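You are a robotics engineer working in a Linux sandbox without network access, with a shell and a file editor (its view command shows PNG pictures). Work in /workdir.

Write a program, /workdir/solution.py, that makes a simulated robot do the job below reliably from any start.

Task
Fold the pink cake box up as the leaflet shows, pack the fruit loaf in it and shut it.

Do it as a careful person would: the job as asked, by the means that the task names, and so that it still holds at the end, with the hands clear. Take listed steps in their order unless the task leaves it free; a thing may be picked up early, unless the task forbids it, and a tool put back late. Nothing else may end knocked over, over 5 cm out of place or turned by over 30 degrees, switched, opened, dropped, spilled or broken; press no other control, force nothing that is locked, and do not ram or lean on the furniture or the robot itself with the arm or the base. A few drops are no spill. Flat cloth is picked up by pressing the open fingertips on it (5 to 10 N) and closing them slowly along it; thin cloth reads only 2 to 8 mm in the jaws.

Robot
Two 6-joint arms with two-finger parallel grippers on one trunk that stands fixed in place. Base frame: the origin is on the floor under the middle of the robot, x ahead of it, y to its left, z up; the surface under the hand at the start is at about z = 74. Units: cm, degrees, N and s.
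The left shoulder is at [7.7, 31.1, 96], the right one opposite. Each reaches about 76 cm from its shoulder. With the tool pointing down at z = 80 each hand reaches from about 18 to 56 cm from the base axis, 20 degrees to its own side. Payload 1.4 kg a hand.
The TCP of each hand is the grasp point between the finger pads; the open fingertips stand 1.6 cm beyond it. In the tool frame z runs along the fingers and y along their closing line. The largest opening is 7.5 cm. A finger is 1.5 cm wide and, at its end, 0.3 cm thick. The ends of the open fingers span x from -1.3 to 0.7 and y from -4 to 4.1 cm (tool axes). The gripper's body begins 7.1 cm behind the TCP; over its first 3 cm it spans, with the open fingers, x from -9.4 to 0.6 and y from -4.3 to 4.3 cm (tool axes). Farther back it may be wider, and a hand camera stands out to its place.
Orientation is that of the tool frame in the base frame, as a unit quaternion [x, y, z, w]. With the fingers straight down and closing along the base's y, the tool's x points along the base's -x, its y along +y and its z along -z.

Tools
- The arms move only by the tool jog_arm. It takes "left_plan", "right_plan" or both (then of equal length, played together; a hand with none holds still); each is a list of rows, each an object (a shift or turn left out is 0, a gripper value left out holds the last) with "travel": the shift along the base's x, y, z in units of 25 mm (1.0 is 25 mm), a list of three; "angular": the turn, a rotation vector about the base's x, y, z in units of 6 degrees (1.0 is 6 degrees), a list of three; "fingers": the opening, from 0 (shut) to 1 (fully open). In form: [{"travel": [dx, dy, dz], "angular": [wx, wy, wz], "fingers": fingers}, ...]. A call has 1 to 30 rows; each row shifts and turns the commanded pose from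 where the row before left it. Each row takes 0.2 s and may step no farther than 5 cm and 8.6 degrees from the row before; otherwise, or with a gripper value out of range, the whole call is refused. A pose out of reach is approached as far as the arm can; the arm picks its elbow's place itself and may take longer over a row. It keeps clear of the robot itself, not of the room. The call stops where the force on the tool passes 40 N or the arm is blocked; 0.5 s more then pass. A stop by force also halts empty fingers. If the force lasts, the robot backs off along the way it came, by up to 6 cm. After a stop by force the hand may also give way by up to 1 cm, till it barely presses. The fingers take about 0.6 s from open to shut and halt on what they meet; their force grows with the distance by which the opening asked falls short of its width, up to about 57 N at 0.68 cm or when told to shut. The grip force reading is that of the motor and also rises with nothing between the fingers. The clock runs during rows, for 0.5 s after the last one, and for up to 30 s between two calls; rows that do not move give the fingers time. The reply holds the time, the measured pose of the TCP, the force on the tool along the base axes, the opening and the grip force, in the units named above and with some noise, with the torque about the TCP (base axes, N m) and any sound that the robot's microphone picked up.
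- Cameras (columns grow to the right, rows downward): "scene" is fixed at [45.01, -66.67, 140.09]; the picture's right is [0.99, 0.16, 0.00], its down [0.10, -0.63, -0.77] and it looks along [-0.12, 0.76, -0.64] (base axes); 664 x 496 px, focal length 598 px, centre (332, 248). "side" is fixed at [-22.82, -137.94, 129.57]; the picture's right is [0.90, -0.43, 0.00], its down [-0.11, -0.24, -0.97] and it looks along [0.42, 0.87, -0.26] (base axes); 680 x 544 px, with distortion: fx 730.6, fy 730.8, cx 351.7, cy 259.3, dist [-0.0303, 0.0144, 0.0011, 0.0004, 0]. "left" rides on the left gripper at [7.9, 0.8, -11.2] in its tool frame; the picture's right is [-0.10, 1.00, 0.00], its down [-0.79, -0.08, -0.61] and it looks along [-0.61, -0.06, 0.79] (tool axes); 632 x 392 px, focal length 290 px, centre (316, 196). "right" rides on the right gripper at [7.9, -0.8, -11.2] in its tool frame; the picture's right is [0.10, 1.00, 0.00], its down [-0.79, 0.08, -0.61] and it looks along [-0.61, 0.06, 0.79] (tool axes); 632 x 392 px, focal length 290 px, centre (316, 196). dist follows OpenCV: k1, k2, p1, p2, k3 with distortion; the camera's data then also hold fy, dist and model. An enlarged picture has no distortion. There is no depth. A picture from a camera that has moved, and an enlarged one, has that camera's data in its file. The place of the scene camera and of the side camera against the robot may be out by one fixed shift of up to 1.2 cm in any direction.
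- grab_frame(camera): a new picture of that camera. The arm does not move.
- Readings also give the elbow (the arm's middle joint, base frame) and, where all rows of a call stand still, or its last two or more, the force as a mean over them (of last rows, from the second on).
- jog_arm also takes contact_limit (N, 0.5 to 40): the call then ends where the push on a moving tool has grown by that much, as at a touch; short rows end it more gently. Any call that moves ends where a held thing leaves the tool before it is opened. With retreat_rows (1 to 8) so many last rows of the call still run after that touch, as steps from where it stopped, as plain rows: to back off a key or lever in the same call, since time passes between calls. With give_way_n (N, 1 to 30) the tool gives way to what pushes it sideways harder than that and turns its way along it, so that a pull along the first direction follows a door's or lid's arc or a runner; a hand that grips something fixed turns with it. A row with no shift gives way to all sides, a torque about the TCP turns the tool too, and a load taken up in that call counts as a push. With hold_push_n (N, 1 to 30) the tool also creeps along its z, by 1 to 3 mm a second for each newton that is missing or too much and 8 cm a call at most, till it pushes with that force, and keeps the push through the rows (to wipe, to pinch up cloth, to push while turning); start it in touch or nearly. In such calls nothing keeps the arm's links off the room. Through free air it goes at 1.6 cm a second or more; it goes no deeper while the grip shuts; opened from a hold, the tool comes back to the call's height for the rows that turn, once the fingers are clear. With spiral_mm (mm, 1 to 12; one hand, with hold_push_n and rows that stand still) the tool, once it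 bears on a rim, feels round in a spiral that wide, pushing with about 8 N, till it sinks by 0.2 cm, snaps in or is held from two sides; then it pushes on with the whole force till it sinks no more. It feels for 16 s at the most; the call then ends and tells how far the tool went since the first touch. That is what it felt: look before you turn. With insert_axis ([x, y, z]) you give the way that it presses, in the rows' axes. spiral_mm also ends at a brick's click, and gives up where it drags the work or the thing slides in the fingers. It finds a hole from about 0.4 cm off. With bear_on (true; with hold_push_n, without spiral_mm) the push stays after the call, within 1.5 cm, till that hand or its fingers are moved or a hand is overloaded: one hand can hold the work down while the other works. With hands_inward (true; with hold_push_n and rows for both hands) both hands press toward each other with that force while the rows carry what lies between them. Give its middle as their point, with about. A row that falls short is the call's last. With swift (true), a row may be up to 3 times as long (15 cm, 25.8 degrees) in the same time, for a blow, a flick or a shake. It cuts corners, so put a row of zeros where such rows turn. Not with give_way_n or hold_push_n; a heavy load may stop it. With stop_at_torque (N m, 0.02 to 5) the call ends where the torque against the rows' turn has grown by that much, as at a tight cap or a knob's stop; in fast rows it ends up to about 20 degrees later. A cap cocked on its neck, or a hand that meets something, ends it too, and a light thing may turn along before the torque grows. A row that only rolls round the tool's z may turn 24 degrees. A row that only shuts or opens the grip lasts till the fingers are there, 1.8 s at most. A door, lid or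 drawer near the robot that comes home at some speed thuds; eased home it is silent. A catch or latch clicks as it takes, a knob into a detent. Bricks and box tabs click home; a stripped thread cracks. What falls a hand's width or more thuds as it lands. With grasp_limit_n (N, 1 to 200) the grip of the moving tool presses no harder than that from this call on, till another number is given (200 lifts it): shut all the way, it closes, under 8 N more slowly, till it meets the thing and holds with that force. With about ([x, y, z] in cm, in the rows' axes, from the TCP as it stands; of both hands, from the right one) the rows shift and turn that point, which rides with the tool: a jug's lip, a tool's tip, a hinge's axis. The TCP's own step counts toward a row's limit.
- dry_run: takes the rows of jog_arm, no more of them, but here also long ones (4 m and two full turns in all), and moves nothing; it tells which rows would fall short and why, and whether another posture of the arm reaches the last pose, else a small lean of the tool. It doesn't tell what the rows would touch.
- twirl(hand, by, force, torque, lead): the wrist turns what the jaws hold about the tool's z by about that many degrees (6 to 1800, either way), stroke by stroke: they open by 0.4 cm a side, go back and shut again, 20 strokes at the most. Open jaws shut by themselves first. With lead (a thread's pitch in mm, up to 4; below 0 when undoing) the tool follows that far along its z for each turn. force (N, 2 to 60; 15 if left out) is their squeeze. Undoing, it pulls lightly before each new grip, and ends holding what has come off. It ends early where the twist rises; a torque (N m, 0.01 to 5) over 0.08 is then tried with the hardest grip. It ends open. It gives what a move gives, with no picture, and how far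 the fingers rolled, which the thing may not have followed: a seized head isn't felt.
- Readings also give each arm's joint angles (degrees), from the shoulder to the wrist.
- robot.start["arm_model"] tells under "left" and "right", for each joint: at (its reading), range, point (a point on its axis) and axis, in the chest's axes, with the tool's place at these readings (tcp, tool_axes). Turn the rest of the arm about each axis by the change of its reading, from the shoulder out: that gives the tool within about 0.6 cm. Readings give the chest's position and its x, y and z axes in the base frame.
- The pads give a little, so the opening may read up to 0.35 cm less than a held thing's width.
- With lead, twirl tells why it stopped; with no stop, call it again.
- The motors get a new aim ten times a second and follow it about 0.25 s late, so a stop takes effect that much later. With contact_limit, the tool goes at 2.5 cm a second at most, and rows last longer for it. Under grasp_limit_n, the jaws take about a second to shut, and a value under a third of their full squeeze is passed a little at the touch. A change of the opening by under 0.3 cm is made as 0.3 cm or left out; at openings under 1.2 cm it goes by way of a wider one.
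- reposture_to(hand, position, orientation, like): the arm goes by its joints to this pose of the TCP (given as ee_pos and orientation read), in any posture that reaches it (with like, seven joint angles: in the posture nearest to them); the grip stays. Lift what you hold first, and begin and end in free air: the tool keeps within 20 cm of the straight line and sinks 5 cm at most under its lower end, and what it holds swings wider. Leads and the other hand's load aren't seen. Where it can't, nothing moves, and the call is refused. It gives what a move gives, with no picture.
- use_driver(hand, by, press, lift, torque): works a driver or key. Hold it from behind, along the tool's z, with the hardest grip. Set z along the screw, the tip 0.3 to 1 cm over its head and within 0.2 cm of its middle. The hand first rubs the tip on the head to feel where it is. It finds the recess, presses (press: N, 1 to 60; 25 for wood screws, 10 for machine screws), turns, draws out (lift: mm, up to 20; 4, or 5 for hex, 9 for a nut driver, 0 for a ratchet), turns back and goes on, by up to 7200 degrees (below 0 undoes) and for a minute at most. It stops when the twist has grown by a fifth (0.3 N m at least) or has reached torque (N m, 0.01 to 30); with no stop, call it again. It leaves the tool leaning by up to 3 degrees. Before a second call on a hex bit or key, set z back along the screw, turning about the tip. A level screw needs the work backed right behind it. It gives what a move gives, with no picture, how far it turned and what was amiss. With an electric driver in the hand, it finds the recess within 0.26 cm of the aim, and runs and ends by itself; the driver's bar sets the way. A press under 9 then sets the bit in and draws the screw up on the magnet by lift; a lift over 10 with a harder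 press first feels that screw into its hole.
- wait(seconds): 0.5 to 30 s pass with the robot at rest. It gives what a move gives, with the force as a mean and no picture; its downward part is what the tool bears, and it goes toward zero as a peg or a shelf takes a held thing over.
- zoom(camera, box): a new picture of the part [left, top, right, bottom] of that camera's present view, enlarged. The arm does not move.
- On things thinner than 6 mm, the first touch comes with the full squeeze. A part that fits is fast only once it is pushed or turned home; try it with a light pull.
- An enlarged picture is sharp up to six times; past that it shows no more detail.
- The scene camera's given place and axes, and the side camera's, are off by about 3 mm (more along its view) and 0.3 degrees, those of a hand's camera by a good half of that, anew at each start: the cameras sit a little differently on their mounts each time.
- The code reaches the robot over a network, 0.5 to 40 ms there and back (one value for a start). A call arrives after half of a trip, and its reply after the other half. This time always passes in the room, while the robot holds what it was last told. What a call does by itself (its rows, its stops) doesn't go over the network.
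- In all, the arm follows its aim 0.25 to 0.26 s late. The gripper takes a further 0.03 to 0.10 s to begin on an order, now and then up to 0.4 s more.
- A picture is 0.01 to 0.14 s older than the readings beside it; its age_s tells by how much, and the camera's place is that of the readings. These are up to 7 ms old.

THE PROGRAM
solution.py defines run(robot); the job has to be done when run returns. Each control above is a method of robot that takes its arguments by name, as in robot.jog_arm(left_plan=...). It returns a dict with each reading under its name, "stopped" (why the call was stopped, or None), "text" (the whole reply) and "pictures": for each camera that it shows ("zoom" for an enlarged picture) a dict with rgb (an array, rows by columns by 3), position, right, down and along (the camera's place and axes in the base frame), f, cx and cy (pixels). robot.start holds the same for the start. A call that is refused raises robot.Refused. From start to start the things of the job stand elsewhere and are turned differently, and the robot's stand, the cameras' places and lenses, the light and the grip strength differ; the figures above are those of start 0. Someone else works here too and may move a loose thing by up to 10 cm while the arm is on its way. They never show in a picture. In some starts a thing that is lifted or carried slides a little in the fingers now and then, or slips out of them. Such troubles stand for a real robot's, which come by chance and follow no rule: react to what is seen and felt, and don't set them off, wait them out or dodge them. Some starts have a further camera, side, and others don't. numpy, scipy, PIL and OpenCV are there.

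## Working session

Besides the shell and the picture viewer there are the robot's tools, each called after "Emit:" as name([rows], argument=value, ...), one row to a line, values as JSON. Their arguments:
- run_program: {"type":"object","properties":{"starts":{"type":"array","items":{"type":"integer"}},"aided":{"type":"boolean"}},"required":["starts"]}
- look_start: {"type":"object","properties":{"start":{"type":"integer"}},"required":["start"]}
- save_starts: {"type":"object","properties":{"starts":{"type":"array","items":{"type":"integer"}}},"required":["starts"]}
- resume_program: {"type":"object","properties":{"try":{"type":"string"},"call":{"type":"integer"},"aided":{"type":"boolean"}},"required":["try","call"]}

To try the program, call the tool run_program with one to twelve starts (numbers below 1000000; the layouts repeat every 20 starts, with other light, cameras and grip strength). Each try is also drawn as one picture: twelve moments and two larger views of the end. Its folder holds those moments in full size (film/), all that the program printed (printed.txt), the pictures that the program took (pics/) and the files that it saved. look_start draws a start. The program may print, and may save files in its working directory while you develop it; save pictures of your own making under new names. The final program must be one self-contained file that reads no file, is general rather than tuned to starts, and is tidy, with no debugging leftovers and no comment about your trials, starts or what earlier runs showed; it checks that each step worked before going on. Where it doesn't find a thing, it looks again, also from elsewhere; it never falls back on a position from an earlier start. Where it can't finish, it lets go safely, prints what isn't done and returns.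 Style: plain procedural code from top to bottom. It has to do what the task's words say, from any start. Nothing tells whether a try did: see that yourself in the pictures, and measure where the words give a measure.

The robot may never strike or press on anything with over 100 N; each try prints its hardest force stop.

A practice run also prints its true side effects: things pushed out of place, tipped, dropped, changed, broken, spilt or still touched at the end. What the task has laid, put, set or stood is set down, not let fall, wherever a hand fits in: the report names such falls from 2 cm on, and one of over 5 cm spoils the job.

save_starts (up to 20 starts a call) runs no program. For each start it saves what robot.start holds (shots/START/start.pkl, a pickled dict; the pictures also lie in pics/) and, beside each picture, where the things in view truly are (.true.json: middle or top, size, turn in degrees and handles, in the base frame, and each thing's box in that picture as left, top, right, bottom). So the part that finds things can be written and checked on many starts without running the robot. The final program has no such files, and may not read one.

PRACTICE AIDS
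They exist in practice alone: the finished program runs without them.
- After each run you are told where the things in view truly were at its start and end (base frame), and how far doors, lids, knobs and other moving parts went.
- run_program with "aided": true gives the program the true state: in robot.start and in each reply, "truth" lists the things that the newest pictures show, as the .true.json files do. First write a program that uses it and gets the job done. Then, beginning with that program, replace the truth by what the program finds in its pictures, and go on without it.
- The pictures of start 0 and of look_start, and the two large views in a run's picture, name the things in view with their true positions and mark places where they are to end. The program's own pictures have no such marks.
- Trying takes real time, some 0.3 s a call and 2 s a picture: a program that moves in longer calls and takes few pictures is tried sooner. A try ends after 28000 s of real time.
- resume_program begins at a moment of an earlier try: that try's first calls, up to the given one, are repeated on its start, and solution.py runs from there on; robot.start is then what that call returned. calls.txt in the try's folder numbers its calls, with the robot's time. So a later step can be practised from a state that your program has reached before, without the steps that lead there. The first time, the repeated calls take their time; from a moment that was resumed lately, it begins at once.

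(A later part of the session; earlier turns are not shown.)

```bash
cd /workdir && cat src/task.py
```

```text
# ---------------------------------------------------------------- handling the box

DOWN = np.array([0.0, 0.0, -1.0])
FOR_SIDES, FOR_FRONT, FOR_BACK, FOR_LID = (39.5, 0, -90), (38, -3, 0), (41, -8, -2), (39, -3, -15)
FOR_WING = {-1: (48.5, -10, 18), 1: (38.5, -9, 25)}


def other(hand):
    return HANDS[hand == 'left']


def named(part, s):
    return part + ('R' if s > 0 else 'L')


def cos(deg):
    return np.cos(np.radians(deg))


def sin(deg):
    return np.sin(np.radians(deg))


def require(fact, trouble):
    if not fact:
        raise Failed(trouble)


def opening(hand):
    return S['reading'][hand + '_width']


def swing(hand, x, y):
    """The azimuth from the hand's shoulder to a place."""
    foot = S['arm'][hand]['point'][0]
    return np.degrees(np.arctan2(y - foot[1], x - foot[0]))


def sided(s, point, facing, lean=0.0, toward=0.0, **options):
    """hand_at for the box's right side (s = 1), or its mirror image for the left (s = -1)."""
    if s < 0:
        point, facing, toward = np.array(point, float) * [-1, 1, 1], 180 - facing, 180 - toward
    return hand_at(point, facing, lean, toward, **options)


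def over(x, y, z, facing=180.0, lean=0.0, toward=0.0):
    """hand_at in the base frame."""
    return hand_at([x, y, z], facing, lean, toward, frame=pose(p=[0, 0, TABLE + CARD / 2]))


def aside(hand):
    return over(32, 24 if hand == 'left' else -28, 15)


def pinch_card(hand, what):
    grip(4, **{hand: 0})
    require(opening(hand) > 0.08, 'the fingers missed ' + what)


def press(hand, T, force):
    """Holds the card down with the shut fingertips."""
    move({hand: raised(T, 0.6)}, 6, free=True)
    move({hand: [T, T]}, 3, push={hand: [0 * DOWN, force * DOWN]})


def let_go(hand, dz):
    T = S['aim'][hand]
    move({hand: [T, raised(T, dz)]}, 8)
    loosen((0.3, 1))


def is_at(place, slack=1.0):
    return np.linalg.norm(S['x'][:2] - place[:2]) < slack and abs(wrap(S['x'][2] - place[2])) < 3 * slack


def find_box(views=()):
    """Looks for the box from above, with all cameras, and from other places if it isn't seen."""
    if views and locate_box(views):
        return
    for x, y, z in ((32, np.clip(S['x'][1], -5, 8), 16), (27, 2, 20), (30, 12, 16), (37, -3, 16)):
        travel({'left': over(x, y + 14, z), 'right': over(x, y - 14, z)}, z)
        if locate_box([grab(name) for name in S['robot'].start['pictures']]):
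            return
    raise Failed('the box is not to be seen')


def drag(tracks, force=13.0):
    """Presses shut fingertips on the card and draws it along: {hand: points on the table}."""
    paths = {h: [over(*p, CARD, 155 if h == 'left' else 180) for p in t] for h, t in tracks.items()}
    travel({h: raised(p[0], 1.7) for h, p in paths.items()}, 9, width={h: 0 for h in tracks})
    move({h: [p[0], p[0]] for h, p in paths.items()}, 3, push={h: [0 * DOWN, force * DOWN] for h in tracks})
    pushes = {}
    for h, t in tracks.items():
        d = np.diff(t, axis=0)
        pull = np.c_[0.56 * d / np.maximum(np.linalg.norm(d, axis=1), 0.05)[:, None], -np.ones(len(d))] * force
        pushes[h] = np.vstack([pull[0], pull])
    move(paths, 7, push=pushes)
    move({h: [p[-1], p[-1], raised(p[-1], 4)] for h, p in paths.items()}, 8,
         push={h: [force / 2 * DOWN, 0 * DOWN, 0 * DOWN] for h in tracks})


def place_blank():
    """Drags the flat blank to where both hands can work on it, turning it where it is clear of the things around."""
    middle = np.array([0, 3.0, 0])
    for attempt in range(12):
        if is_at(FOR_SIDES, 1 + 0.1 * attempt):
            return
        centre, here, yaw = S['x'][:2].copy(), apply(box(), middle)[:2], S['x'][2]
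        spin = wrap(FOR_SIDES[2] - yaw)
        there = apply(box_frame(*FOR_SIDES), middle)[:2] if abs(spin) < 35 else np.array([38.0, 2] if spin > 0 else [37.0, -1])
        if np.linalg.norm(centre - [38, 1]) > 8:
            hand = 'left' if centre[1] > 0 else 'right'
            start, spin = centre + [np.clip(31 - centre[0], 0, 6), 0], 0.0
            shift = np.array([min(38 - centre[0], 41 - start[0]), np.clip(centre[1], -3, 2) - centre[1]])
            there = here + shift
            travel({other(hand): aside(other(hand))})
            drag({hand: np.linspace(start, start + shift / 0.9, 5)})
        else:
            spin = np.clip(spin, -50, 50)
            lead, steps = np.radians(spin / 0.8), np.linspace(0, 1, 7)[:, None]
            spokes = (centre - here) @ [1, 1j] + 2.5 + np.array([10.5j, -10.5j]) * np.exp(-0.5j * lead)
            drag({h: here + steps * (there - here) / 0.85 + (spoke * np.exp(1j * lead * steps)).view(float)
                  for h, spoke in zip(HANDS, spokes)})
        S['x'][:3] = *(there - turn([0, 0, 1], yaw + spin)[:2, :2] @ middle[:2]), yaw + spin
        find_box()
    raise Failed('the blank does not come to the working place')


def slide_held(hand, *stops):
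    """Slides the gripped box through places (x, y, yaw) on the table."""
    hold = np.linalg.inv(box()) @ S['aim'][hand]
    stops = np.vstack([[*S['x'][:2], stops[0][2] + wrap(S['x'][2] - stops[0][2])], stops])
    move({hand: [box_frame(*p) @ hold for a, b in zip(stops, stops[1:]) for p in np.linspace(a, b, 5)[1:]]}, 8, free=True)
    settle(hand)
    S['x'][:3] = stops[-1]
    loosen((0.6, 3))


def carry_by_side(s, *stops):
    """Takes the box by the top of a side and slides it through places."""
    hand = 'right' if s > 0 else 'left'

    def at(z):
        return sided(s, [7.65 + 4.5 * cos(angle(named('side', s))), -2, z], -90)
    travel({hand: at(8), other(hand): aside(other(hand))}, 9, width={hand: 3})
    look(hand)
    move({hand: [at(7.5), at(3.8)]}, 6, free=True)
    pinch_card(hand, 'the side')
    slide_held(hand, *stops)
    grip(**{hand: 3})
    move({hand: at(9)}, 8, free=True)
    look(hand)


def on_wall(z):
    return hand_at([-2.6, -4.75, z], 180)


def hold_front(place=None):
    """Grips the finished front wall with the right hand and brings the box to a place."""
    if not 0.6 < opening('right') < 1.2 or S['width']['right'] > 0:
        travel({'right': on_wall(8)}, 8, width={'right': 3})
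        look('right')
        move({'right': [on_wall(7.5), on_wall(3.4)]}, 6, free=True)
        settle('right')
        grip(4, right=0)
        require(0.6 < opening('right') < 1.2, 'the fingers missed the front wall')
    if place and not is_at(place):
        travel({'left': aside('left')}, 18)
        slide_held('right', place)
        look('right')


def leave_front():
    grip(right=3)
    move({'right': [on_wall(8), hand_at([-2.6, -21, 12], 180)]}, 12, free=True)


# ---------------------------------------------------------------- the leaflet's steps

def edge_pose(E, x, z, facing):
    """The pose in which the tip of an open finger's pad is x out from the crease E and z up, and that point of the hand."""
    ref = TIP + [0, 2 * np.sign(hand_at([0, 0, 0], facing, frame=E)[:3, 1] @ E[:3, 0]), 0]
    return hand_at([x, 0, z], facing, 15, 0, ref, E), ref


def lift_edge(hand, crease, length, facing, spot, force):
    """Breaks a flat panel's crease (x, y, the panel's azimuth): a pad bears on its cut edge and carries it up by friction,
    while the other hand holds the card down at the pose spot(z)."""
    holder = other(hand)

    def frame():
        return box() @ pose(turn([0, 0, 1], crease[2]), [*crease[:2], 0])

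    def at(x, z):
        return edge_pose(frame(), x, z, facing)[0]
    travel({holder: spot(7), hand: at(length + 0.65, 7)}, 8, width={holder: 0, hand: 4})
    look('left', 'right')
    move({holder: spot(2), hand: at(length + 0.65, 2)}, 8, free=True)
    press(holder, spot(0.25), force + 5)
    out, ref, held = frame()[:3, 0], edge_pose(frame(), 0, 0, facing)[1], S['push'][holder]
    move({hand: [at(length + 0.65, 0)] * 2}, 3, push={hand: [0 * DOWN, 4 * DOWN]}, ref=ref)
    move({hand: at(length, 0), holder: S['aim'][holder]}, 1,
         push={hand: 3 * DOWN - force * out, holder: held + force / 2.2 * out}, ref=ref)
    path, forces = [], []
    for a in np.linspace(0, 60, 11)[1:]:
        along, normal = cos(a) * out - sin(a) * DOWN, -sin(a) * out - cos(a) * DOWN
        path.append(at(length * cos(a) + 0.1 * sin(a), CARD / 2 + length * sin(a) - 0.1 * cos(a)))
        forces.append(-np.interp(a, [24, 60], [force, 11]) * along + np.interp(a, [0, 12, 30], [0, 2.6, 5]) * normal)
    move({hand: path}, 3, push={hand: forces}, ref=ref, rest=10)
    move({hand: [at(length, length), at(length + 1.8, 4.7)], holder: [S['aim'][holder]] * 2}, push={holder: held}, ref=ref)


def survey(**ranges):
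    travel({'right': sided(1, [12, -4, 14], -85), 'left': sided(-1, [12, -4, 14], -85)})
    look('left', 'right', **ranges)


def ready_for_sides():
    standing = [s for s in (1, -1) if angle(named('side', s)) > 70]
    if not is_at(FOR_SIDES, 2.2):
        carry_by_side(standing[0], FOR_SIDES) if standing else place_blank()


def fold_side(s):
    """Lifts a side, pushes it well past upright and holds it there, so that it springs back to upright."""
    name, hand = named('side', s), 'right' if s > 0 else 'left'
    holder = other(hand)

    def spot(z):
        return sided(s, [-2.8, -2, z], -87, 21, 200)

    def at(x, z):
        return sided(s, [x, -2.5, z], -90, 40, 0)
    ready_for_sides()
    if angle(name) < 14:
        lift_edge(hand, (7.65 * s, -2, 90 - 90 * s), 5.3, -90 * s, spot, 16)
    else:
        travel({holder: spot(2), hand: at(14.5, 4.5)}, 8, width={holder: 0, hand: 0})
        press(holder, spot(0.25), 22)
    move({hand: [at(14.5, 4.5), at(14.5, 0.8)]}, width={hand: 0}, free=True)
    move({hand: [at(14, 0.3), at(12, 0.3)]}, 4, push={hand: 2 * DOWN})
    arc = [at(7.65 + 4 * cos(a), CARD / 2 + 4 * sin(a)) for a in np.linspace(20, 158, 11)]
    move({hand: arc}, 7)
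    wait(12)
    move({hand: arc[:4:-1] + [at(10.5, 6.5)]}, 8)
    expect(8, **{name: 85})
    let_go(holder, 6)
    survey(**{name: (0, 110)})
    require(angle(name) > 76, 'the side stays at %.0f degrees' % angle(name))


def fold_front_ear(s):
    """Takes a front ear by its top and turns it in, past square, as it springs back."""
    name, hand = named('fear', s), 'right' if s > 0 else 'left'
    holder, now = other(hand), max(angle(name), 0)

    def at(a, z=3.4, place=None):
        place = a if place is None else place
        return sided(s, [7.65 - 3.7 * sin(place), -4.82 - 3.7 * cos(place), z], 90 - a, 25, 90 - a)

    def spot(z):
        return sided(s, [-3.5, 8.5, z], -103, 14, 175)
    ready_for_sides()
    first = max(now, next((a for a in range(30, 70, 3) if reaches(hand, at(a - 3, 8, 0), at(a - 3, 3.4, a))), 70))
    travel({holder: spot(7), hand: at(first, 7.5, now)}, 8, width={holder: 0, hand: 7.5})
    look('left', 'right')
    move({holder: spot(2), hand: at(first, 7, now)}, 8, free=True)
    press(holder, spot(0.25), 16)
    move({hand: at(first, place=now)}, 6, free=True)
    move({hand: at(first)}, 3, width={hand: 1.5})
    pinch_card(hand, 'the ear')
    move({hand: [at(a) for a in np.linspace(first, 150, 11)[1:]]}, 5)
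    wait(8)
    move({hand: [at(a) for a in np.linspace(150, 90, 6)[1:]]}, 6)
    grip(**{hand: 2})
    expect(6, **{name: 88})
    move({hand: at(90, 8)}, 8)
    let_go(holder, 6)
    travel({holder: sided(s, [-12, 2, 14], -95)})
    survey(**{name: (0, 110)})
    require(angle(name) > 74, 'the ear stays at %.0f degrees' % angle(name))


def turn_to_front():
    if not is_at(FOR_FRONT, 2):
        carry_by_side(1, *[p for p in ((35, -5, -80), (33, -5, -30)) if p[2] > wrap(S['x'][2])], FOR_FRONT)
    require(is_at(FOR_FRONT, 2), 'the box slipped in the fingers')


def pusher(y, z, width=0.0, lean=40.0):
    """The pose in which the inner fingertip is at this place before the front wall, the hand leaning outward."""
    return hand_at([-2.6, y, z], 180, lean, -90, TIP + [0, width / 2, 0])


def raise_front():
    """Lifts the inner wall by its edge, grips it and draws the front wall up by it."""
    def at(front, a, r, width=0.0):
        place = [-2.6, -5.15 - 5.75 * cos(front) - r * cos(a), CARD / 2 + 5.75 * sin(front) + r * sin(a)]
        return hand_at(place, 180, 90 - max(a, 58), -90, TIP - [0, width / 2, 0])
    turn_to_front()
    lift_edge('right', (-4.1, -11.13, -90), 5.42, -90, lambda z: hand_at([-2.6, 0, z], 180, 20, 100), 20)
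    move({'right': [at(0, 30, 9, 4), at(0, 5, 7.5, 4)]}, 8, free=True)
    move({'right': [at(0, 1, 7, 4), at(0, 1, 4.4, 4)]}, 4, push={'right': 2 * DOWN})
    move({'right': [at(0, 30, 3.6, 4), at(0, 55, 3.3, 3), at(0, 68, 3.2, 1), at(0, 68, 3.2)]}, 4,
         width={'right': [4, 3, 1, 0]}, push={'right': 2 * box()[:3, 1]})
    pinch_card('right', 'the inner wall')
    move({'right': [at(front, 68, 3.2) for front in np.linspace(0, 72, 7)[1:]]}, 5)
    wait(3)
    move({'right': at(40, 58, 3.2)}, 5)
    grip(right=3)
    move({'right': [at(40, 58, 7.5), pusher(-18, 8), pusher(-17, 4)]}, width={'right': [3, 0, 0]}, free=True)
    expect(6, front=35, inner=15)


def roll_front():
    """Pushes the front wall upright, then rolls the inner wall over with one finger while the other backs the wall."""
    def roll(a, top, r, lean, force):
        y = -5.15 + 0.68 * sin(top) + r * sin(a) - CARD / 2 * cos(a)
        z = 5.44 + 0.68 * cos(top) + r * cos(a) + CARD / 2 * sin(a)
        width = (y + 5.3) / cos(lean) + np.interp(a, [90, 135], [1, 0])
        move({'right': pusher(y, z, width, lean)}, 2, width={'right': width},
             push={'right': force * box()[:3, :3] @ [0, max(0, cos(a)), -sin(a)]})
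        expect(4, front=90, top=top, inner=a - top)

    def spot(z):
        return hand_at([-3, 2.9, z], 180, 35, 95)
    let_go('left', 1.5)
    move({'left': spot(1.5)}, 6, free=True)
    press('left', spot(0.25), 18)
    move({'right': [pusher(-5.15 - r * cos(a), r * sin(a)) for a, r in ((28, 7.8), (50, 7.6), (70, 7.5), (91, 7.5))]}, 6)
    for step in ((35, 15, 1.5, 40, 9), (60, 38, 1.5, 35, 11), (90, 65, 1.6, 22, 11)):
        roll(*step)
    let_go('left', 1)
    move({'left': [hand_at([-3, 7, 7], 180, 33, 95), hand_at([-3, 16, 10], 180)]}, free=True)
    for step in ((105, 80, 1.7, 14, 11), (120, 88, 1.9, 8, 10), (135, 88, 2.5, 4, 8), (150, 88, 3.2, 0, 8),
                 (150, 88, 4.3, 0, 5), (155, 88, 5.3, 0, 5)):
        roll(*step)
    move({'right': pusher(-3.3, 0.3, 3.0, 0)}, 2, width={'right': 3.0}, push={'right': 6 * DOWN})


def lock_front():
    """Squeezes the double wall lightly and strokes it down, then presses on its top, till both tabs have clicked into their slots."""
    for _ in range(4):
        move({'right': on_wall(2.2)}, 2, width={'right': 2.0})
        grip(6, right=0, grasp_limit_n=12)
        move({'right': [on_wall(2.2), on_wall(0.8)]}, 2, push={'right': [14 * DOWN, 20 * DOWN]})
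        move({'right': on_wall(1.2)}, 2)
        grip(4, right=3, grasp_limit_n=200)
        expect(3, front=90, top=80, inner=100, sideL=89, sideR=89, fearL=90, fearR=90)
        loosen((0.5, 2))
        move({'right': [on_wall(7.5), on_wall(7.5)]}, 6, width={'right': [3, 0]}, free=True)
        look('right')
        press('right', on_wall(5.7), 20)
        move({'right': [on_wall(5.7), on_wall(7.5), on_wall(7.5)]}, 8, width={'right': [0, 0, 3]})
        if S['clicks'] >= 2:
            expect(1, front=90, top=89, inner=91)
            return
        move({'right': on_wall(0.3)}, 6, free=True)
    raise Failed('the tabs do not click into their slots')


def fold_front():
    raise_front()
    roll_front()
    lock_front()


def fold_back_ear(s):
    """Pushes a back ear round with the left fingertips, well past square."""
    name, path, push = named('bear', s), [], []
    hold_front(FOR_BACK)
    now = angle(name)
    for a in np.linspace(max(now, 0) - 25, 143 if now < 40 else 155, 10):
        along, normal = np.array([-sin(a), cos(a)]), np.array([cos(a), sin(a)])
        p = np.array([7.65, 4.82]) + np.interp(a, [0, 150], [4.3, 3.2]) * along + [1.5, 0.5] * normal
        path.append(hand_at([s * p[0], p[1], 3.8], 180, 52, 100.5 + 5.5 * s))
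        push.append(box()[:3, :2] @ (-normal * [s, 1]) * 3.5 * (a > now))
    travel({'left': path[0]}, 7.5, width={'left': 0})
    move({'left': path}, 6, push={'left': push})
    wait(8)
    move({'left': path[:2:-1] + [raised(path[3], 4)]}, 8)
    expect(6, **{name: 88})
    look('right', **{name: (0, 120)})
    require(angle(name) > 78, 'the ear stays at %.0f degrees' % angle(name))


def raise_back():
    """Tips the tray up by its front wall, so that the left hand gets under the lid and can push the back wall upright."""
    def tipped(deg):
        return box() @ hinge([0, -5.29, -CARD / 2], [1, 0, 0], deg)

    def behind(tip_by, a, r):
        return hand_at(apply(np.linalg.inv(box()) @ tipped(tip_by), [-2, 5.15 + r * cos(a), r * sin(a)]), 180, 55, 111)
    hold_front(FOR_BACK)
    hold = np.linalg.inv(box()) @ S['aim']['right']
    travel({'left': hand_at([-2, 27, 8], 180, 55, 111)}, 9, width={'left': 0})
    move({'right': [tipped(t) @ hold for t in (0, 10, 20, 30, 38)]}, 8, free=True)
    steps = ((38, -22, 19), (38, -8, 16), (28, 14, 16), (14, 36, 15.5), (0, 60, 14), (0, 75, 11), (0, 88, 9), (0, 97, 9))
    move({'right': [tipped(t) @ hold for t, _, _ in steps], 'left': [behind(*step) for step in steps]}, 8)
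    wait(8)
    move({'left': [behind(0, 70, 11), behind(0, 40, 15), behind(0, 25, 20)]}, 8)
    grip(right=3)
    move({'right': on_wall(8)}, 8, free=True)
    expect(5, back=47)
    loosen((0.5, 2), lid=2)
    travel({'left': hand_at([0, 21, 19], 175, 25, 120)}, 19)
    look('left', 'right', back=(0, 70))
    require(angle('back') > 32, 'the back wall stays at %.0f degrees' % angle('back'))


def fold_wing(s):
    """Grips a wing's front edge and rolls it far over, so that it springs back to square."""
    name = named('wing', s)

    def at(back, wing, y=16.3):
        F = panel_frames(box(), {'back': back, 'lid': angle('lid'), name: wing})[name]
        return hand_at([3.3, 0, CARD / 2], 180, 5, 0, frame=F @ pose([[s, 0, 0], [0, 0, 1], [0, -s, 0]], [7.22 * s, y, 0]))
    hold_front(FOR_WING[s])
    first, last = max(angle(name), 12), 158 if angle(name) < 40 else 164
    travel({'left': at(angle('back'), first, 23)}, 20, width={'left': 5})
    look('left', 'right')
    back = angle('back')
    move({'left': [at(back, first, 23), at(back, first)]}, 6, free=True)
    pinch_card('left', 'the wing')
    move({'left': [at(back - 3, a) for a in np.linspace(first, last, 14)[1:]]}, 6)
    wait(8)
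    move({'left': [at(back - 3, a) for a in np.linspace(last, 92, 6)[1:]]}, 6)
    grip(left=3)
    move({'left': at(back - 3, 92, 24)}, 8, free=True)
    expect(5, **{name: 92})
    loosen((0.3, 1), back=3)
    look('left', 'right', **{name: (0, 110)})
    require(angle(name) > 85, 'the wing stays at %.0f degrees' % angle(name))


def fold_flap():
    """Grips the flap and folds it just past square: it has to keep its spring, which holds the lid shut."""
    def at(back, flap, r=1.3):
        F = panel_frames(box(), {'back': back, 'lid': angle('lid'), 'flap': flap})['flap']
        return hand_at([-1, 0, r + CARD / 2], 180, 12, 180, frame=F @ pose(turn([1, 0, 0], -90), [0, 19.8, 0]))
    hold_front(FOR_LID)
    first = max(angle('flap'), 8)
    travel({'left': at(angle('back'), first, 6.5)}, 18, width={'left': 4})
    look('left', 'right')
    back = angle('back')
    move({'left': [at(back, first, 6.5), at(back, first)]}, 6, free=True)
    pinch_card('left', 'the flap')
    leave_front()
    move({'left': [at(*p) for p in np.linspace((back, first), (24, 108), 10)[1:]]}, 6)
    wait(8)
    move({'left': [at(*p) for p in np.linspace((24, 108), (back, 63), 5)[1:]]}, 6)
    grip(left=3)
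    move({'left': at(back, 63, 7)}, 8, free=True)
    expect(5, flap=62)
    loosen((1, 3), back=3)
    travel({'left': hand_at([3, 21, 20], 170, 25, 120), 'right': on_wall(10)}, 10)
    look('left', 'right', flap=(0, 90))
    require(angle('flap') > 48, 'the flap stays at %.0f degrees' % angle('flap'))


def lid_frame(lid):
    """The lid's frame when it has turned so far from lying flat open: the back wall rises first."""
    return panel_frames(box(), {'back': min(lid, 90), 'lid': max(lid - 90, 0)})['lid']


def on_lid(F, y, z, slant, finger):
    """The left hand's pose with one fingertip at a place in the lid's frame F, the fingers slanting against the lid."""
    ref = TIP + [0.6, finger, 0]
    return hand_at([-1.4, y, z], 180, 90 + slant, 90, ref, F) @ hinge(ref, [0, 1, 0], -20)


def on_flap(F, flap, r, slant, gap):
    """The left hand's pose and opening with one fingertip on the flap, r from its crease, and the other a gap off the lid."""
    z = CARD / 2 * (1 - cos(flap)) + r * sin(flap)
    width = z / cos(slant) + gap
    return on_lid(F, 19.8 + r * cos(flap) + CARD / 2 * sin(flap), z, slant, -width / 2), width


def shut_lid():
    """Takes the corner of lid and flap between the open fingers, bends the flap in, brings it down inside the front wall
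    and presses the lid home."""
    def bring(lid, flap, r, slant, gap, force):
        T, width = on_flap(lid_frame(lid), flap, r, slant, gap)
        along = min(lid, 118)
        move({'left': T}, 4, width={'left': width}, push={'left': box()[:3, 1:3] @ [-force * cos(along), -force * sin(along)]})
        if lid > 130:
            settle('left', within=0.2)
        expect(5, back=min(lid, 88), lid=max(lid - 88, 0), flap=flap)
    hold_front(FOR_LID)
    T, width = on_flap(frames()['lid'], angle('flap') - 45, 4.2, 22, 3)
    travel({'left': T}, 18, width={'left': width})
    look('left', 'right')
    T, width = on_flap(frames()['lid'], angle('flap') - 4, 3.1, 24, 2.5)
    move({'left': T}, 4, width={'left': width}, free=True)
    for step in ((56, 78, 3.1, 26, 2, 1.7), (66, 92, 3.1, 30, 0.8, 3), (75, 98, 3.1, 32, 0.3, 3.3)):
        bring(*step)
    leave_front()
    travel({'right': over(36, -32, 14)}, 12)
    for step in ((92, 100, 3.1, 32, 0, 3.5), (107, 100, 3.1, 33, 0, 3.5), (122, 102, 3.1, 35, 0, 3.5),
                 (140, 114, 3.0, 40, 0, 3.3), (149, 125, 2.9, 42, 0, 3.2), (158, 124, 2.9, 46, 0, 3.2)):
        bring(*step)
    path = [on_lid(lid_frame(lid), 15.3, 0, slant, 2.9) for lid, slant in ((161, 66), (163, 85), (172, 94), (182, 104))]
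    move({'left': path}, 3, width={'left': 5.8}, push={'left': np.outer([3, 3.5, 6, 10], DOWN)}, ref=TIP + [0.6, 2.9, 0])
    wait(8)
    let_go('left', 9)
    expect(3, back=88, lid=92, flap=88)
    loosen((0.6, 2))
    travel({'left': hand_at([0, 16, 15], 175, 15, 100), 'right': hand_at([0, -12, 13], 180)}, 13)
    look('left', 'right', lid=(40, 96))
    require(angle('back') + angle('lid') > 172, 'the lid does not stay shut')


# ---------------------------------------------------------------- the loaf

PARKING = (50.0, -25.5)


def find_loaf():
    """Where the loaf lies (x, y, yaw), by the camera that shows it best; the hands look about for it if none does."""
    for x, y in ((None, None), (33, -18), (28, -2), (30, -32), (42, -24)):
        if x:
            travel({'right': over(x, y, 17), 'left': aside('left')}, 17)
        seen = [see_loaf(grab(name)) for name in S['robot'].start['pictures'] if name != 'left' or x]
        seen = min(filter(None, seen), key=lambda s: s[3], default=None)
        if seen and seen[3] < 5:
            return seen[:3]
    raise Failed('the loaf is not to be seen')


def loaf_frame(x, y, yaw, z=0.0):
    return pose(turn([0, 0, 1], yaw), [x, y, TABLE + CARD / 2 + z])


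def take_loaf(x, y, yaw):
    """Goes over the loaf, looking till it lies still between the open fingers, and grips it lightly across its middle.
    Returns where it lies and the hand's pose in that frame."""
    for _ in range(6):
        home = swing('right', x, y) + 180
        yaw = home + (yaw - home + 90) % 180 - 90
        holds = [hand_at([0.6, 0, 0.8 + 0.03 * lean], 0, lean, home - yaw, frame=pose(p=[0, 0, CARD / 2])) for lean in range(0, 40, 5)]
        hold = next((H for H in holds if reaches('right', *(loaf_frame(x, y, yaw, z) @ H for z in (0, 9)))), holds[-1])
        travel({'right': loaf_frame(x, y, yaw, 7) @ hold}, 8.5, width={'right': 7.5})
        settle('right')
        seen = see_loaf(grab('right')) or (*find_loaf(), 9)
        spin = (seen[2] - yaw + 90) % 180 - 90
        moved = np.hypot(seen[0] - x, seen[1] - y) + abs(spin) / 10
        x, y, yaw = seen[0], seen[1], yaw + spin
        if moved < 1.5 and seen[3] < 3:
            break
    else:
        raise Failed('the loaf is not seen clearly')
    move({'right': [loaf_frame(x, y, yaw, z) @ hold for z in (4, 0)]}, 6, free=True)
    settle('right')
    grip(9, right=0, grasp_limit_n=3.5)
    holding_loaf()
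    return (x, y, yaw), hold


def holding_loaf():
    S['loaded'] = 3 < opening('right') < 5.8
    require(S['loaded'], 'the loaf is not in the fingers')


def put_loaf(T, width):
    holding_loaf()
    move({'right': T}, 5, free=True)
    grip(4, right=width, grasp_limit_n=200)
    S['loaded'] = False
    move({'right': raised(T, 8)}, 7, free=True)


def park_loaf():
    """Sets the loaf down at the far right, clear of the folding."""
    place = find_loaf()
    if np.hypot(place[0] - PARKING[0], place[1] - PARKING[1]) < 2.5:
        return
    (x, y, yaw), hold = take_loaf(*place)
    upright = hold[2, 2] < -0.999
    goal = (*PARKING, 180 if upright else yaw + swing('right', *PARKING) - swing('right', x, y))
    move({'right': [loaf_frame(x, y, yaw, 1.3) @ hold, loaf_frame(*goal, 1.3) @ hold]}, 8, free=True)
    put_loaf(loaf_frame(*goal, 0.1) @ hold, 7.5)
    seen = see_loaf(grab('right'))
    require(seen and np.hypot(seen[0] - PARKING[0], seen[1] - PARKING[1]) < 3, 'the loaf is not where it was put')


def loaf_is_in():
    travel({'right': hand_at([0, 0, 9.5], 180)}, 9, width={'right': 7.5})
    seen = see_loaf(look('right')[0], CARD)
    if not seen:
        return False
    x, y, _ = apply(np.linalg.inv(box()), [*seen[:2], TABLE])
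    return abs(x) < 2.3 and abs(y) < 2.2 and seen[3] < 4


def pack_loaf():
    def inside(z):
        return loaf_frame(*apply(box(), [0, 0.1, 0])[:2], S['x'][2] + 180, z) @ hold
    travel({'left': aside('left')}, 19)
    (x, y, yaw), hold = take_loaf(*find_loaf())
    near = loaf_frame(*apply(box(), [1, -11.5, 0])[:2], S['x'][2] + 180, 1.5) @ hold
    move({'right': [loaf_frame(x, y, yaw, 1.5) @ hold, near]}, 8, free=True)
    holding_loaf()
    move({'right': [raised(near, 5.5), inside(7)]}, 8, free=True)
    settle('right')
    put_loaf(inside(0.4), 5.7)
    require(loaf_is_in(), 'the loaf does not lie in the box')


# ---------------------------------------------------------------- the job

def clear_hands():
    """Sets down what is carried, opens the fingers and draws both hands back."""
    for hand in HANDS:
        take_over(hand)
    if S['loaded']:
        drop = max(0.0, apply(tool('right'), TIP)[2] - TABLE - 1.2)
        attempt(move, {'right': raised(S['aim']['right'], -drop)}, 3, contact_limit=10)
        S['loaded'] = False
    attempt(grip, 4, grasp_limit_n=200, **{h: min(opening(h) + 2, 7.5) for h in HANDS})
    for hand in HANDS:
        for shift in (-3 * S['aim'][hand][:3, 2], -3 * S['aim'][hand][:3, 2], -4 * DOWN, -4 * DOWN):
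            if apply(S['aim'][hand], TIP)[2] < TABLE + 17:
                attempt(move, {hand: pose(p=shift) @ S['aim'][hand]}, 8)


def attempt(action, *arguments, **options):
    """Does an action; returns what went wrong, or None."""
    try:
        action(*arguments, **options)
    except (Failed, S['robot'].Refused) as trouble:
        return str(trouble) or 'the robot refused'


def begin():
    pictures = S['robot'].start['pictures']
    for hand in HANDS:
        calibrate_mount(hand, pictures[hand])
    find_box([view_of(name, pic) for name, pic in pictures.items()])
    for hand in HANDS:
        S['aim'][hand] = tool(hand)


STEPS = [('find the blank', begin), ('put the loaf aside', park_loaf), ('place the blank', place_blank),
         ('fold the right side up', fold_side, 1), ('fold the left side up', fold_side, -1),
         ('turn the right front ear in', fold_front_ear, 1), ('turn the left front ear in', fold_front_ear, -1),
         ('fold and lock the front wall', fold_front),
         ('turn the left back ear in', fold_back_ear, -1), ('turn the right back ear in', fold_back_ear, 1),
         ('fold the back wall up', raise_back),
         ('fold the left wing in', fold_wing, -1), ('fold the right wing in', fold_wing, 1), ('fold the flap in', fold_flap),
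         ('pack the loaf', pack_loaf), ('shut the lid', shut_lid)]


def do_step(action, *arguments):
    """Does a step, with a fresh look and a new try when it goes wrong. Returns the last trouble, or None."""
    trouble = attempt(action, *arguments)
    for _ in range(4):
        if not trouble:
            break
        clear_hands()
        trouble = attempt(find_box) or attempt(action, *arguments)
    return trouble


def run(robot):
    start_estimate()
    start_motion(robot)
    for k, (what, *step) in enumerate(STEPS):
        trouble = do_step(*step)
        if trouble:
            clear_hands()
            print('Could not %s: %s. Not done: %s.' % (what, trouble, ', '.join(s[0] for s in STEPS[k:])))
            return
    print('The box is folded, packed and shut.')
```

```bash
cd /workdir && cat src/move.py src/dev.py
```

```text
# ---------------------------------------------------------------- moving the arms

TIP = np.array([0.0, 0.0, 1.6])
STIFFNESS = np.array([80.0, 80, 80, 10, 10, 10])


class Failed(Exception):
    """A step can't be done."""


def start_motion(robot):
    r = robot.start
    S.update(robot=robot, reading=r, arm={h: load_arm(r, h) for h in HANDS}, width={h: r[h + '_width'] for h in HANDS},
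             lag={h: np.array([[0.45, 1.6, 1.1, 1.1, 0.45, 0.6], [-0.45, -1.9, -1.3, -1.3, -0.45, -0.6]]) for h in HANDS},
             clicks=0, loaded=False, command={}, goal={}, aim={}, way={}, run={}, push={}, strain={})
    for h in HANDS:
        take_over(h)


def joints(hand):
    return inverse(S['arm'][hand], read_pose(S['reading'], hand), read_joints(S['reading'], hand))[0]


def take_over(hand):
    """Starts the hand's command afresh from where it stands."""
    S['command'][hand], S['goal'][hand] = joints(hand), joints(hand)
    S['aim'][hand], S['way'][hand], S['run'][hand] = tool(hand), np.zeros(6), np.zeros(6)
    S['push'][hand], S['strain'][hand] = np.zeros(3), np.zeros(6)


def strain(hand, q, force, ref):
    """By how many degrees the soft joints must be led for a point of the hand to push with a force."""
    T, J, _ = forward(S['arm'][hand], q, True)
    torque = np.degrees(J[:3]).T @ force + J[3:].T @ np.cross(T[:3, :3] @ ref, force)
    return np.degrees(torque / 100 / STIFFNESS)


def solve(hand, T, q):
    """The joint readings at which the hand truly has this pose, or None."""
    arm = S['arm'][hand]
    for _ in range(3):
        last = q
        q, miss = inverse(arm, nudged(T, -error_basis(hand, q) @ S['x'][ERROR_AT[hand]]), q)
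        if np.abs(q - last).max() < 1:
            break
    room = np.minimum(q - arm['range'][:, 0], arm['range'][:, 1] - q)
    return q if miss < 0.01 and (room > [3, 3, 8, 3, 3, 3]).all() else None


def between(A, B, t):
    return pose(Rot.from_rotvec(t * rotvec(B[:3, :3] @ A[:3, :3].T), degrees=True).as_matrix() @ A[:3, :3],
                A[:3, 3] + t * (B[:3, 3] - A[:3, 3]))


def rows_between(hand, start, end, count=None):
    """The equal rows from one joint command to another; as few as the step limits allow unless a count is given."""
    A, B = forward(S['arm'][hand], start), forward(S['arm'][hand], end)
    shift, spin = B[:3, 3] - A[:3, 3], rotvec(B[:3, :3] @ A[:3, :3].T)
    n = count or int(max(np.linalg.norm(shift) / 4.8, np.linalg.norm(spin) / 8.4)) + 1
    return [{'travel': (shift / n / 2.5).tolist(), 'angular': (spin / n / 6).tolist()} for _ in range(n)]


def send(commands, widths, **options):
    """Plays joint commands ({hand: list}) and finger openings ({hand: list}) as rows.
    The robot stops whenever card or cake leaves a grip; then the rest is played and the caller checks the grip."""
    count, done, slips = len(next(iter(commands.values()))), 0, 0
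    commands = {h: commands.get(h, [S['command'][h]] * count) for h in HANDS}
    while done < count:
        rows, steps, last = {h: [] for h in HANDS}, [], dict(S['command'])
        for i in range(done, count):
            n = max(len(rows_between(h, last[h], commands[h][i])) for h in HANDS)
            if steps and len(steps) + n > 30:
                break
            for h in HANDS:
                fingers = {'fingers': float(np.clip(widths[h][i] / 7.5, 0, 1))} if h in widths else {}
                rows[h] += [{**row, **fingers} for row in rows_between(h, last[h], commands[h][i], n)]
                last[h] = commands[h][i]
            steps += [i] * n
        r = S['reading'] = S['robot'].jog_arm(left_plan=rows['left'], right_plan=rows['right'], **options)
        S['clicks'] += sum(line.count('click') for line in r['text'].splitlines() if line.startswith('heard'))
        trouble = r['stopped'] or next((k + ': ' + str(r[k]) for k in r if 'out of reach' in k), None)
        if not trouble:
            S['command'], done = last, steps[-1] + 1
        elif 'left the tool' in trouble and slips < 6:
            row = re.search(r'row (\d+)', trouble)
            S['command'], slips = {h: joints(h) for h in HANDS}, slips + 1
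            done = steps[min(int(row[1]), len(steps)) - 1 if row else -1]
        else:
            for h in HANDS:
                take_over(h)
            raise Failed(trouble)
    S['width'].update({h: w[-1] for h, w in widths.items()})


def follow(goals, widths=None, strains=None, free=False, rest=1, **options):
    """Leads the arms through joint goals, each command ahead of its goal by the joint's friction."""
    commands, widths = {}, {h: list(w) + [w[-1]] * rest for h, w in (widths or {}).items()}
    for h, path in goals.items():
        commands[h], c = [], S['command'][h]
        for q, lead in zip(path, strains[h] if strains else np.zeros((len(path), 6))):
            d = q - S['goal'][h]
            give = d + 0.05 * (lead - S['strain'][h])
            way = np.where(np.abs(give) > 0.01, np.sign(give), S['way'][h])
            c = np.where(way == S['way'][h], c + d - S['strain'][h], q + np.where(way > 0, *S['lag'][h])) + lead
            S['strain'][h] = lead
            S['run'][h] = np.where(way == S['way'][h], S['run'][h], 0) + np.abs(d)
            S['goal'][h], S['way'][h] = q, way
            commands[h].append(c)
        commands[h] += [c] * rest
    send(commands, widths, **options)
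    for h in goals if free else ():
        lead = S['command'][h] - joints(h)
        for j in np.nonzero(S['run'][h] > 1.5)[0]:
            lag = S['lag'][h][int(S['way'][h][j] < 0)]
            lag[j] += 0.4 * np.clip(lead[j] - lag[j], -1, 1)


def move(paths, speed=12.0, width=None, push=None, ref=TIP, **options):
    """Moves the hands together along straight lines through true poses ({hand: pose or list})."""
    paths = {h: [S['aim'][h]] + (p if isinstance(p, list) else [p]) for h, p in paths.items()}
    goals, widths = {h: [] for h in paths}, {h: [] for h in width or {}}
    opening = {h: [S['width'][h]] + list(np.broadcast_to(w, len(paths[h]) - 1)) for h, w in (width or {}).items()}
    forces = {h: np.vstack([S['push'][h], np.broadcast_to((push or {}).get(h, np.zeros(3)), (len(p) - 1, 3))])
              for h, p in paths.items()}
    strains = {h: [] for h in paths}
    for k in range(len(next(iter(paths.values()))) - 1):
        far = max(max(np.linalg.norm(p[k + 1][:3, 3] - p[k][:3, 3]) / (0.2 * speed), np.linalg.norm(forces[h][k + 1] - forces[h][k]) / 4,
                      np.linalg.norm(rotvec(p[k + 1][:3, :3] @ p[k][:3, :3].T)) / min(7.0, 1.2 * speed)) for h, p in paths.items())
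        n = max(1, int(far + 0.999))
        for h, p in paths.items():
            for t in np.arange(1, n + 1) / n:
                q = solve(h, between(p[k], p[k + 1], t), goals[h][-1] if goals[h] else S['goal'][h])
                if q is None:
                    raise Failed('the %s hand does not reach %s' % (h, p[k + 1][:3, 3].round(1)))
                goals[h].append(q)
                strains[h].append(strain(h, q, forces[h][k] + t * (forces[h][k + 1] - forces[h][k]), ref))
                if h in widths:
                    widths[h].append(opening[h][k] + t * (opening[h][k + 1] - opening[h][k]))
    for h, p in paths.items():
        S['aim'][h], S['push'][h] = p[-1], forces[h][-1]
    follow(goals, widths, strains, **options)


def settle(*hands, within=0.1):
    """Corrects free hands till they are where they are meant to be."""
    for _ in range(3):
        commands = {}
        for h in hands:
            T, A = tool(h), S['aim'][h]
            if np.linalg.norm(apply(T, TIP) - apply(A, TIP)) > within or np.linalg.norm(rotvec(T[:3, :3] @ A[:3, :3].T)) > 1.2:
                q = solve(h, A, S['goal'][h])
                if q is None:
                    continue
                miss = q - joints(h)
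                way = np.where(np.abs(miss) > 0.08, np.sign(miss), S['way'][h])
                c = np.where(way == S['way'][h], S['command'][h] + miss, q + np.where(way > 0, *S['lag'][h]) + S['strain'][h])
                S['goal'][h], S['way'][h], S['run'][h] = q, way, np.zeros(6)
                commands[h] = [c] * 2
        if not commands:
            return
        send(commands, {})


def grip(rest=3, **widths):
    options = {k: widths.pop(k) for k in list(widths) if k not in HANDS}
    send({h: [S['command'][h]] * rest for h in widths}, {h: [w] * rest for h, w in widths.items()}, **options)


def posture(hand, T):
    """Joint readings for a pose, whatever the arm's present posture."""
    foot = S['arm'][hand]['point'][0]
    swing = np.degrees(np.arctan2(T[1, 3] - foot[1], T[0, 3] - foot[0]))
    for roll in (0, -80, 80):
        q = solve(hand, T, np.array([swing, 30, 90, 50, 90, roll]))
        if q is not None:
            return q
    return None


def reaches(hand, *poses):
    return all(posture(hand, T) is not None for T in poses)


def travel(targets, height=8.0, width=None, speed=18.0):
    """Takes free hands up, over at a height above the table (or as high as they reach), and down to poses."""
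    def lifted(hand, T):
        lift = max(0.0, TABLE + height - apply(T, TIP)[2])
        return next((raised(T, dz) for dz in np.linspace(lift, 0, 8) if reaches(hand, raised(T, dz))), T)
    for h, T in targets.items():
        if not reaches(h, T):
            raise Failed('the %s hand does not reach %s' % (h, T[:3, 3].round(1)))
    move({h: lifted(h, S['aim'][h]) for h in targets}, speed, free=True)
    above = {h: lifted(h, T) for h, T in targets.items()}
    ends = {h: posture(h, T) for h, T in above.items()}
    n = int(max(np.abs((q - S['goal'][h]) / [4, 4, 5, 6, 6, 7]).max() for h, q in ends.items())) + 1
    follow({h: np.linspace(S['goal'][h], q, n + 1)[1:] for h, q in ends.items()},
           {h: np.linspace(S['width'][h], w, n + 1)[1:] for h, w in (width or {}).items()}, free=True)
    S['aim'].update(above)
    if any(not np.allclose(above[h], T) for h, T in targets.items()):
        move(targets, min(speed, 10), free=True)


def wait(seconds):
    S['reading'] = S['robot'].wait(seconds=seconds)


def hand_at(point, facing, lean=0.0, toward=0.0, ref=TIP, frame=None):
    """The tool pose, in the box's frame, with its point ref at the given point (z from the table), its camera side
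    turned to the azimuth facing, and its body leaning by lean degrees to the azimuth toward."""
    R = turn([-np.sin(np.radians(toward)), np.cos(np.radians(toward)), 0], lean) @ turn([0, 0, 1], facing) @ np.diag([1.0, -1, -1])
    return (box() if frame is None else frame) @ pose(R, np.asarray(point, float) - [0, 0, CARD / 2] - R @ ref)


def raised(T, dz):
    return pose(p=[0, 0, dz]) @ T


def tip(hand, ref=TIP):
    """Where a point of the hand is, in the box's frame with z from the table."""
    return apply(np.linalg.inv(box()) @ tool(hand), ref) + [0, 0, CARD / 2]


# ---- dev overlay (never part of the final program)
import pickle, time, sys, os, traceback, contextlib
np.set_printoptions(precision=2, suppress=True, linewidth=200)
NAMES={'front wall':'front','wall top':'top','inner wall':'inner','back wall':'back','lid':'lid','lid flap':'flap','right side':'sideR','left side':'sideL','right lid wing':'wingR','left lid wing':'wingL','right front ear':'fearR','left front ear':'fearL','right back ear':'bearR','left back ear':'bearL'}
DEV={'n':0,'depth':0,'last':{},'box':None,'loaf':None,'truth':{},'snap':(),'views':[],'stop':99,'resume':None,'retry':True,'keep':True}
def things(): return DEV['truth']
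def true_angles(): return {NAMES[n[14:]]:t['now'] for n,t in things().items() if n[14:] in NAMES and 'now' in t}
def true_box():
    t=things().get('pink cake box'); return t and np.array([*t['centre'][:2],t['yaw']])
def true_loaf():
    t=things().get('fruit loaf'); return t and np.array([*t['centre'][:2],t['yaw'],t['centre'][2]-TABLE])
def say(tag,*hands):
    r=S['reading']; a=true_angles()
    s='%s #%d t%.0f '%(tag,S['robot'].n,r['clock'])+' '.join('%s %.0f'%(k,v) for k,v in sorted(a.items()) if abs(v-DEV['last'].get(k,0))>1.5)
    DEV['last'].update({k:v for k,v in a.items() if abs(v-DEV['last'].get(k,0))>1.5})
    for key,now in (('box',true_box()),('loaf',true_loaf())):
        if now is not None and (DEV[key] is None or np.abs((now-DEV[key])*([1,1,0.3,1][:len(now)])).max()>0.25):
            DEV[key]=now; s+=' | %s %s'%(key,now.round(1))
    t=things().get('pink cake box')
    if t and t.get('tilt',0)>3: s+=' tilt %.0f'%t['tilt']
    for h in hands:
        A=S['aim'][h];T=tool(h)
        s+=' | %s tip %s off %s F %s w %.2f'%(h[0],tip(h).round(1),((apply(T,TIP)-apply(A,TIP))@box()[:3,:3]).round(1),(np.array(r[h+'_force'])@box()[:3,:3]).round(0),r[h+'_width'])
    print(re.sub(r'\[ ','[',re.sub(r' +',' ',s)))
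def draw(view,x,scale=1):
    im=cv2.resize(view['pic']['rgb'],None,fx=scale,fy=scale,interpolation=cv2.INTER_CUBIC)
    hid=cv2.resize(view['hidden'].astype(np.uint8),im.shape[1::-1])>0
    im[hid,2]=np.minimum(im[hid,2].astype(int)+50,255)
    R,t,ok=match_outline(view,frames(x),3)
    for r,o in zip(R,ok):
        cv2.circle(im,tuple(np.round(((r[4:6]+0.5)*scale-0.5)*4).astype(int)),5,(0,255,0) if o else (0,80,255),-1,cv2.LINE_AA,2)
    return im
def keep(tag,v,overlay=False):
    DEV['n']+=1
    cv2.imwrite('s%03d_%s.jpg'%(DEV['n'],tag),(draw(v,S['x']) if overlay else v['pic']['rgb'])[:,:,::-1])
def snap(tag,*names,radius=15):
    for n in names: keep(tag+'_'+n,_grab(n,box()[:3,3]+[0,0,3],radius))
def state(): return {k:v for k,v in S.items() if k!='robot'}
class Counted:
    def __init__(s,robot): s._r=robot; s.n=0; s.start=robot.start; s.Refused=robot.Refused; s.take(robot.start)
    def take(s,r): DEV['truth'].update({t['name']:t for t in r.get('truth',[])})
    def __getattr__(s,k):
        f=getattr(s._r,k)
        def g(**kw):
            s.n+=1
            r=f(**kw); s.take(r)
            for l in r['text'].split('\n'):
                if k in('jog_arm','wait') and not l.startswith(('head pan','left_','right_','clock','chest','left joints','right joints','truth','[','{',' ')): print('  NOTE',s.n,l[:160])
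            return r
        return g
def where(depth=2):
    f=sys._getframe(depth)
    while f.f_code.co_name in ('attempt','<listcomp>','<genexpr>','<dictcomp>'): f=f.f_back
    return '%s:%d'%(f.f_code.co_name,f.f_lineno)
def traced(f,hands):
    def g(*a,**k):
        DEV['depth']+=1
        try: return f(*a,**k)
        finally:
            DEV['depth']-=1
            if not DEV['depth']: say(' %s %s'%(f.__name__[0],where()),*hands(a,k))
    return g
move=traced(move,lambda a,k:a[0]); travel=traced(travel,lambda a,k:()); grip=traced(grip,lambda a,k:[h for h in k if h in HANDS]); wait=traced(wait,lambda a,k:())
_grab,_look,_locate,_see_loaf,_attempt=grab,look,locate_box,see_loaf,attempt
def grab(*a,**k):
    v=_grab(*a,**k); DEV['views'].append(v); return v
def report(tag,views,before,extra):
    b=true_box(); t=true_angles(); e=S['x'][:3]-b if b is not None else np.zeros(3); e[2]=wrap(e[2])
    print('LOOK %d %s #%d agree %s err %s '%(DEV['n']+1,tag,S['robot'].n,' '.join('%d/%d'%tally([v],S['x']) for v in views),e.round(1))+' '.join('%s %.0f/%.0f'%(k,angle(k),v) for k,v in sorted(t.items()) if abs(angle(k)-v)>3.5),'cpu %.1f'%(time.process_time()-DEV['t0']))
    if DEV['keep']:
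        pickle.dump({'tag':tag,'before':before,'extra':extra,'truth':(b,t),'arm':S['arm'],'views':[{**{k:v[k] for k in ('name','read','basis') if k in v},'pic':{**v['pic'],'rgb':cv2.imencode('.jpg',v['pic']['rgb'],[1,95,cv2.IMWRITE_JPEG_SAMPLING_FACTOR,cv2.IMWRITE_JPEG_SAMPLING_FACTOR_444])[1]}} for v in views]},open('l%03d.pkl'%(DEV['n']+1),'wb'))
    for v in views: keep(tag.split(':')[0]+'_'+v['name'],v,True)
def look(*a,**k):
    DEV['views']=[]; before=S['x'].copy(),S['P'].copy(); DEV['t0']=time.process_time(); tag=where()
    try: return _look(*a,**k)
    finally: report(tag,DEV['views'],before,k)
def locate_box(views):
    before=S['x'].copy(),S['P'].copy(); DEV['t0']=time.process_time()
    ok=_locate(views); report('locate:%s'%ok,views,before,None); return ok
def see_loaf(view,*a):
    s=_see_loaf(view,*a); t=true_loaf()
    print('LOAF',DEV['n']+1,view['name'],s and np.round(s,1),'err',s and t is not None and np.round([s[0]-t[0],s[1]-t[1],(s[2]-t[2]+90)%180-90],1)); keep('loaf_'+view['name'],view)
    return s
def attempt(action,*a,**k):
    trouble=_attempt(action,*a,**k)
    if trouble:
        print('TROUBLE',action.__name__,a if action.__name__ not in('move','grip') else '',trouble,'#%d'%S['robot'].n)
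        if not DEV['retry']: snap('trouble',*[n for n in S['robot'].start['pictures'] if n!='scene']); raise SystemExit
    return trouble
def checkpoint(name):
    pickle.dump((state(),S['robot'].n,S['robot'].start,{k:DEV[k] for k in ('truth','last')}),open('cp_%s.pkl'%name,'wb'))
def restore(robot,path):
    s,robot.n,robot.start,d=pickle.load(open(path,'rb')); S.update(s); DEV.update(d); S['robot']=robot
def main(robot):
    first=0
    if DEV['resume']:
        restore(robot,glob_one(DEV['resume'])); first=int(DEV['resume'][1])
    else:
        start_estimate(); start_motion(robot)
    for k,(what,*step) in enumerate(STEPS):
        if k<first: continue
        if k>=DEV['stop']: checkpoint(k); print('STOP %d #%d'%(k,robot.n)); break
        checkpoint(k); print('STEP %d %s #%d t%.0f'%(k,what,robot.n,S['reading']['clock']))
        trouble=do_step(*step)
        if trouble:
            clear_hands(); print('GAVE UP',what,trouble); break
    else: print('FINISHED')
    print('END',' '.join('%s %.0f'%kv for kv in sorted(true_angles().items())),'box',true_box(),'loaf',true_loaf(),'t%.0f'%S['reading']['clock'])
def glob_one(r):
    import glob
    return glob.glob('/workdir/runs/%03d_*/cp_%s.pkl'%r)[0]
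def run(robot):
    with open('log.txt','w',buffering=1) as f, contextlib.redirect_stdout(f):
        try: main(Counted(robot))
        except SystemExit: pass
        except Exception: print(traceback.format_exc()[-1200:])
```

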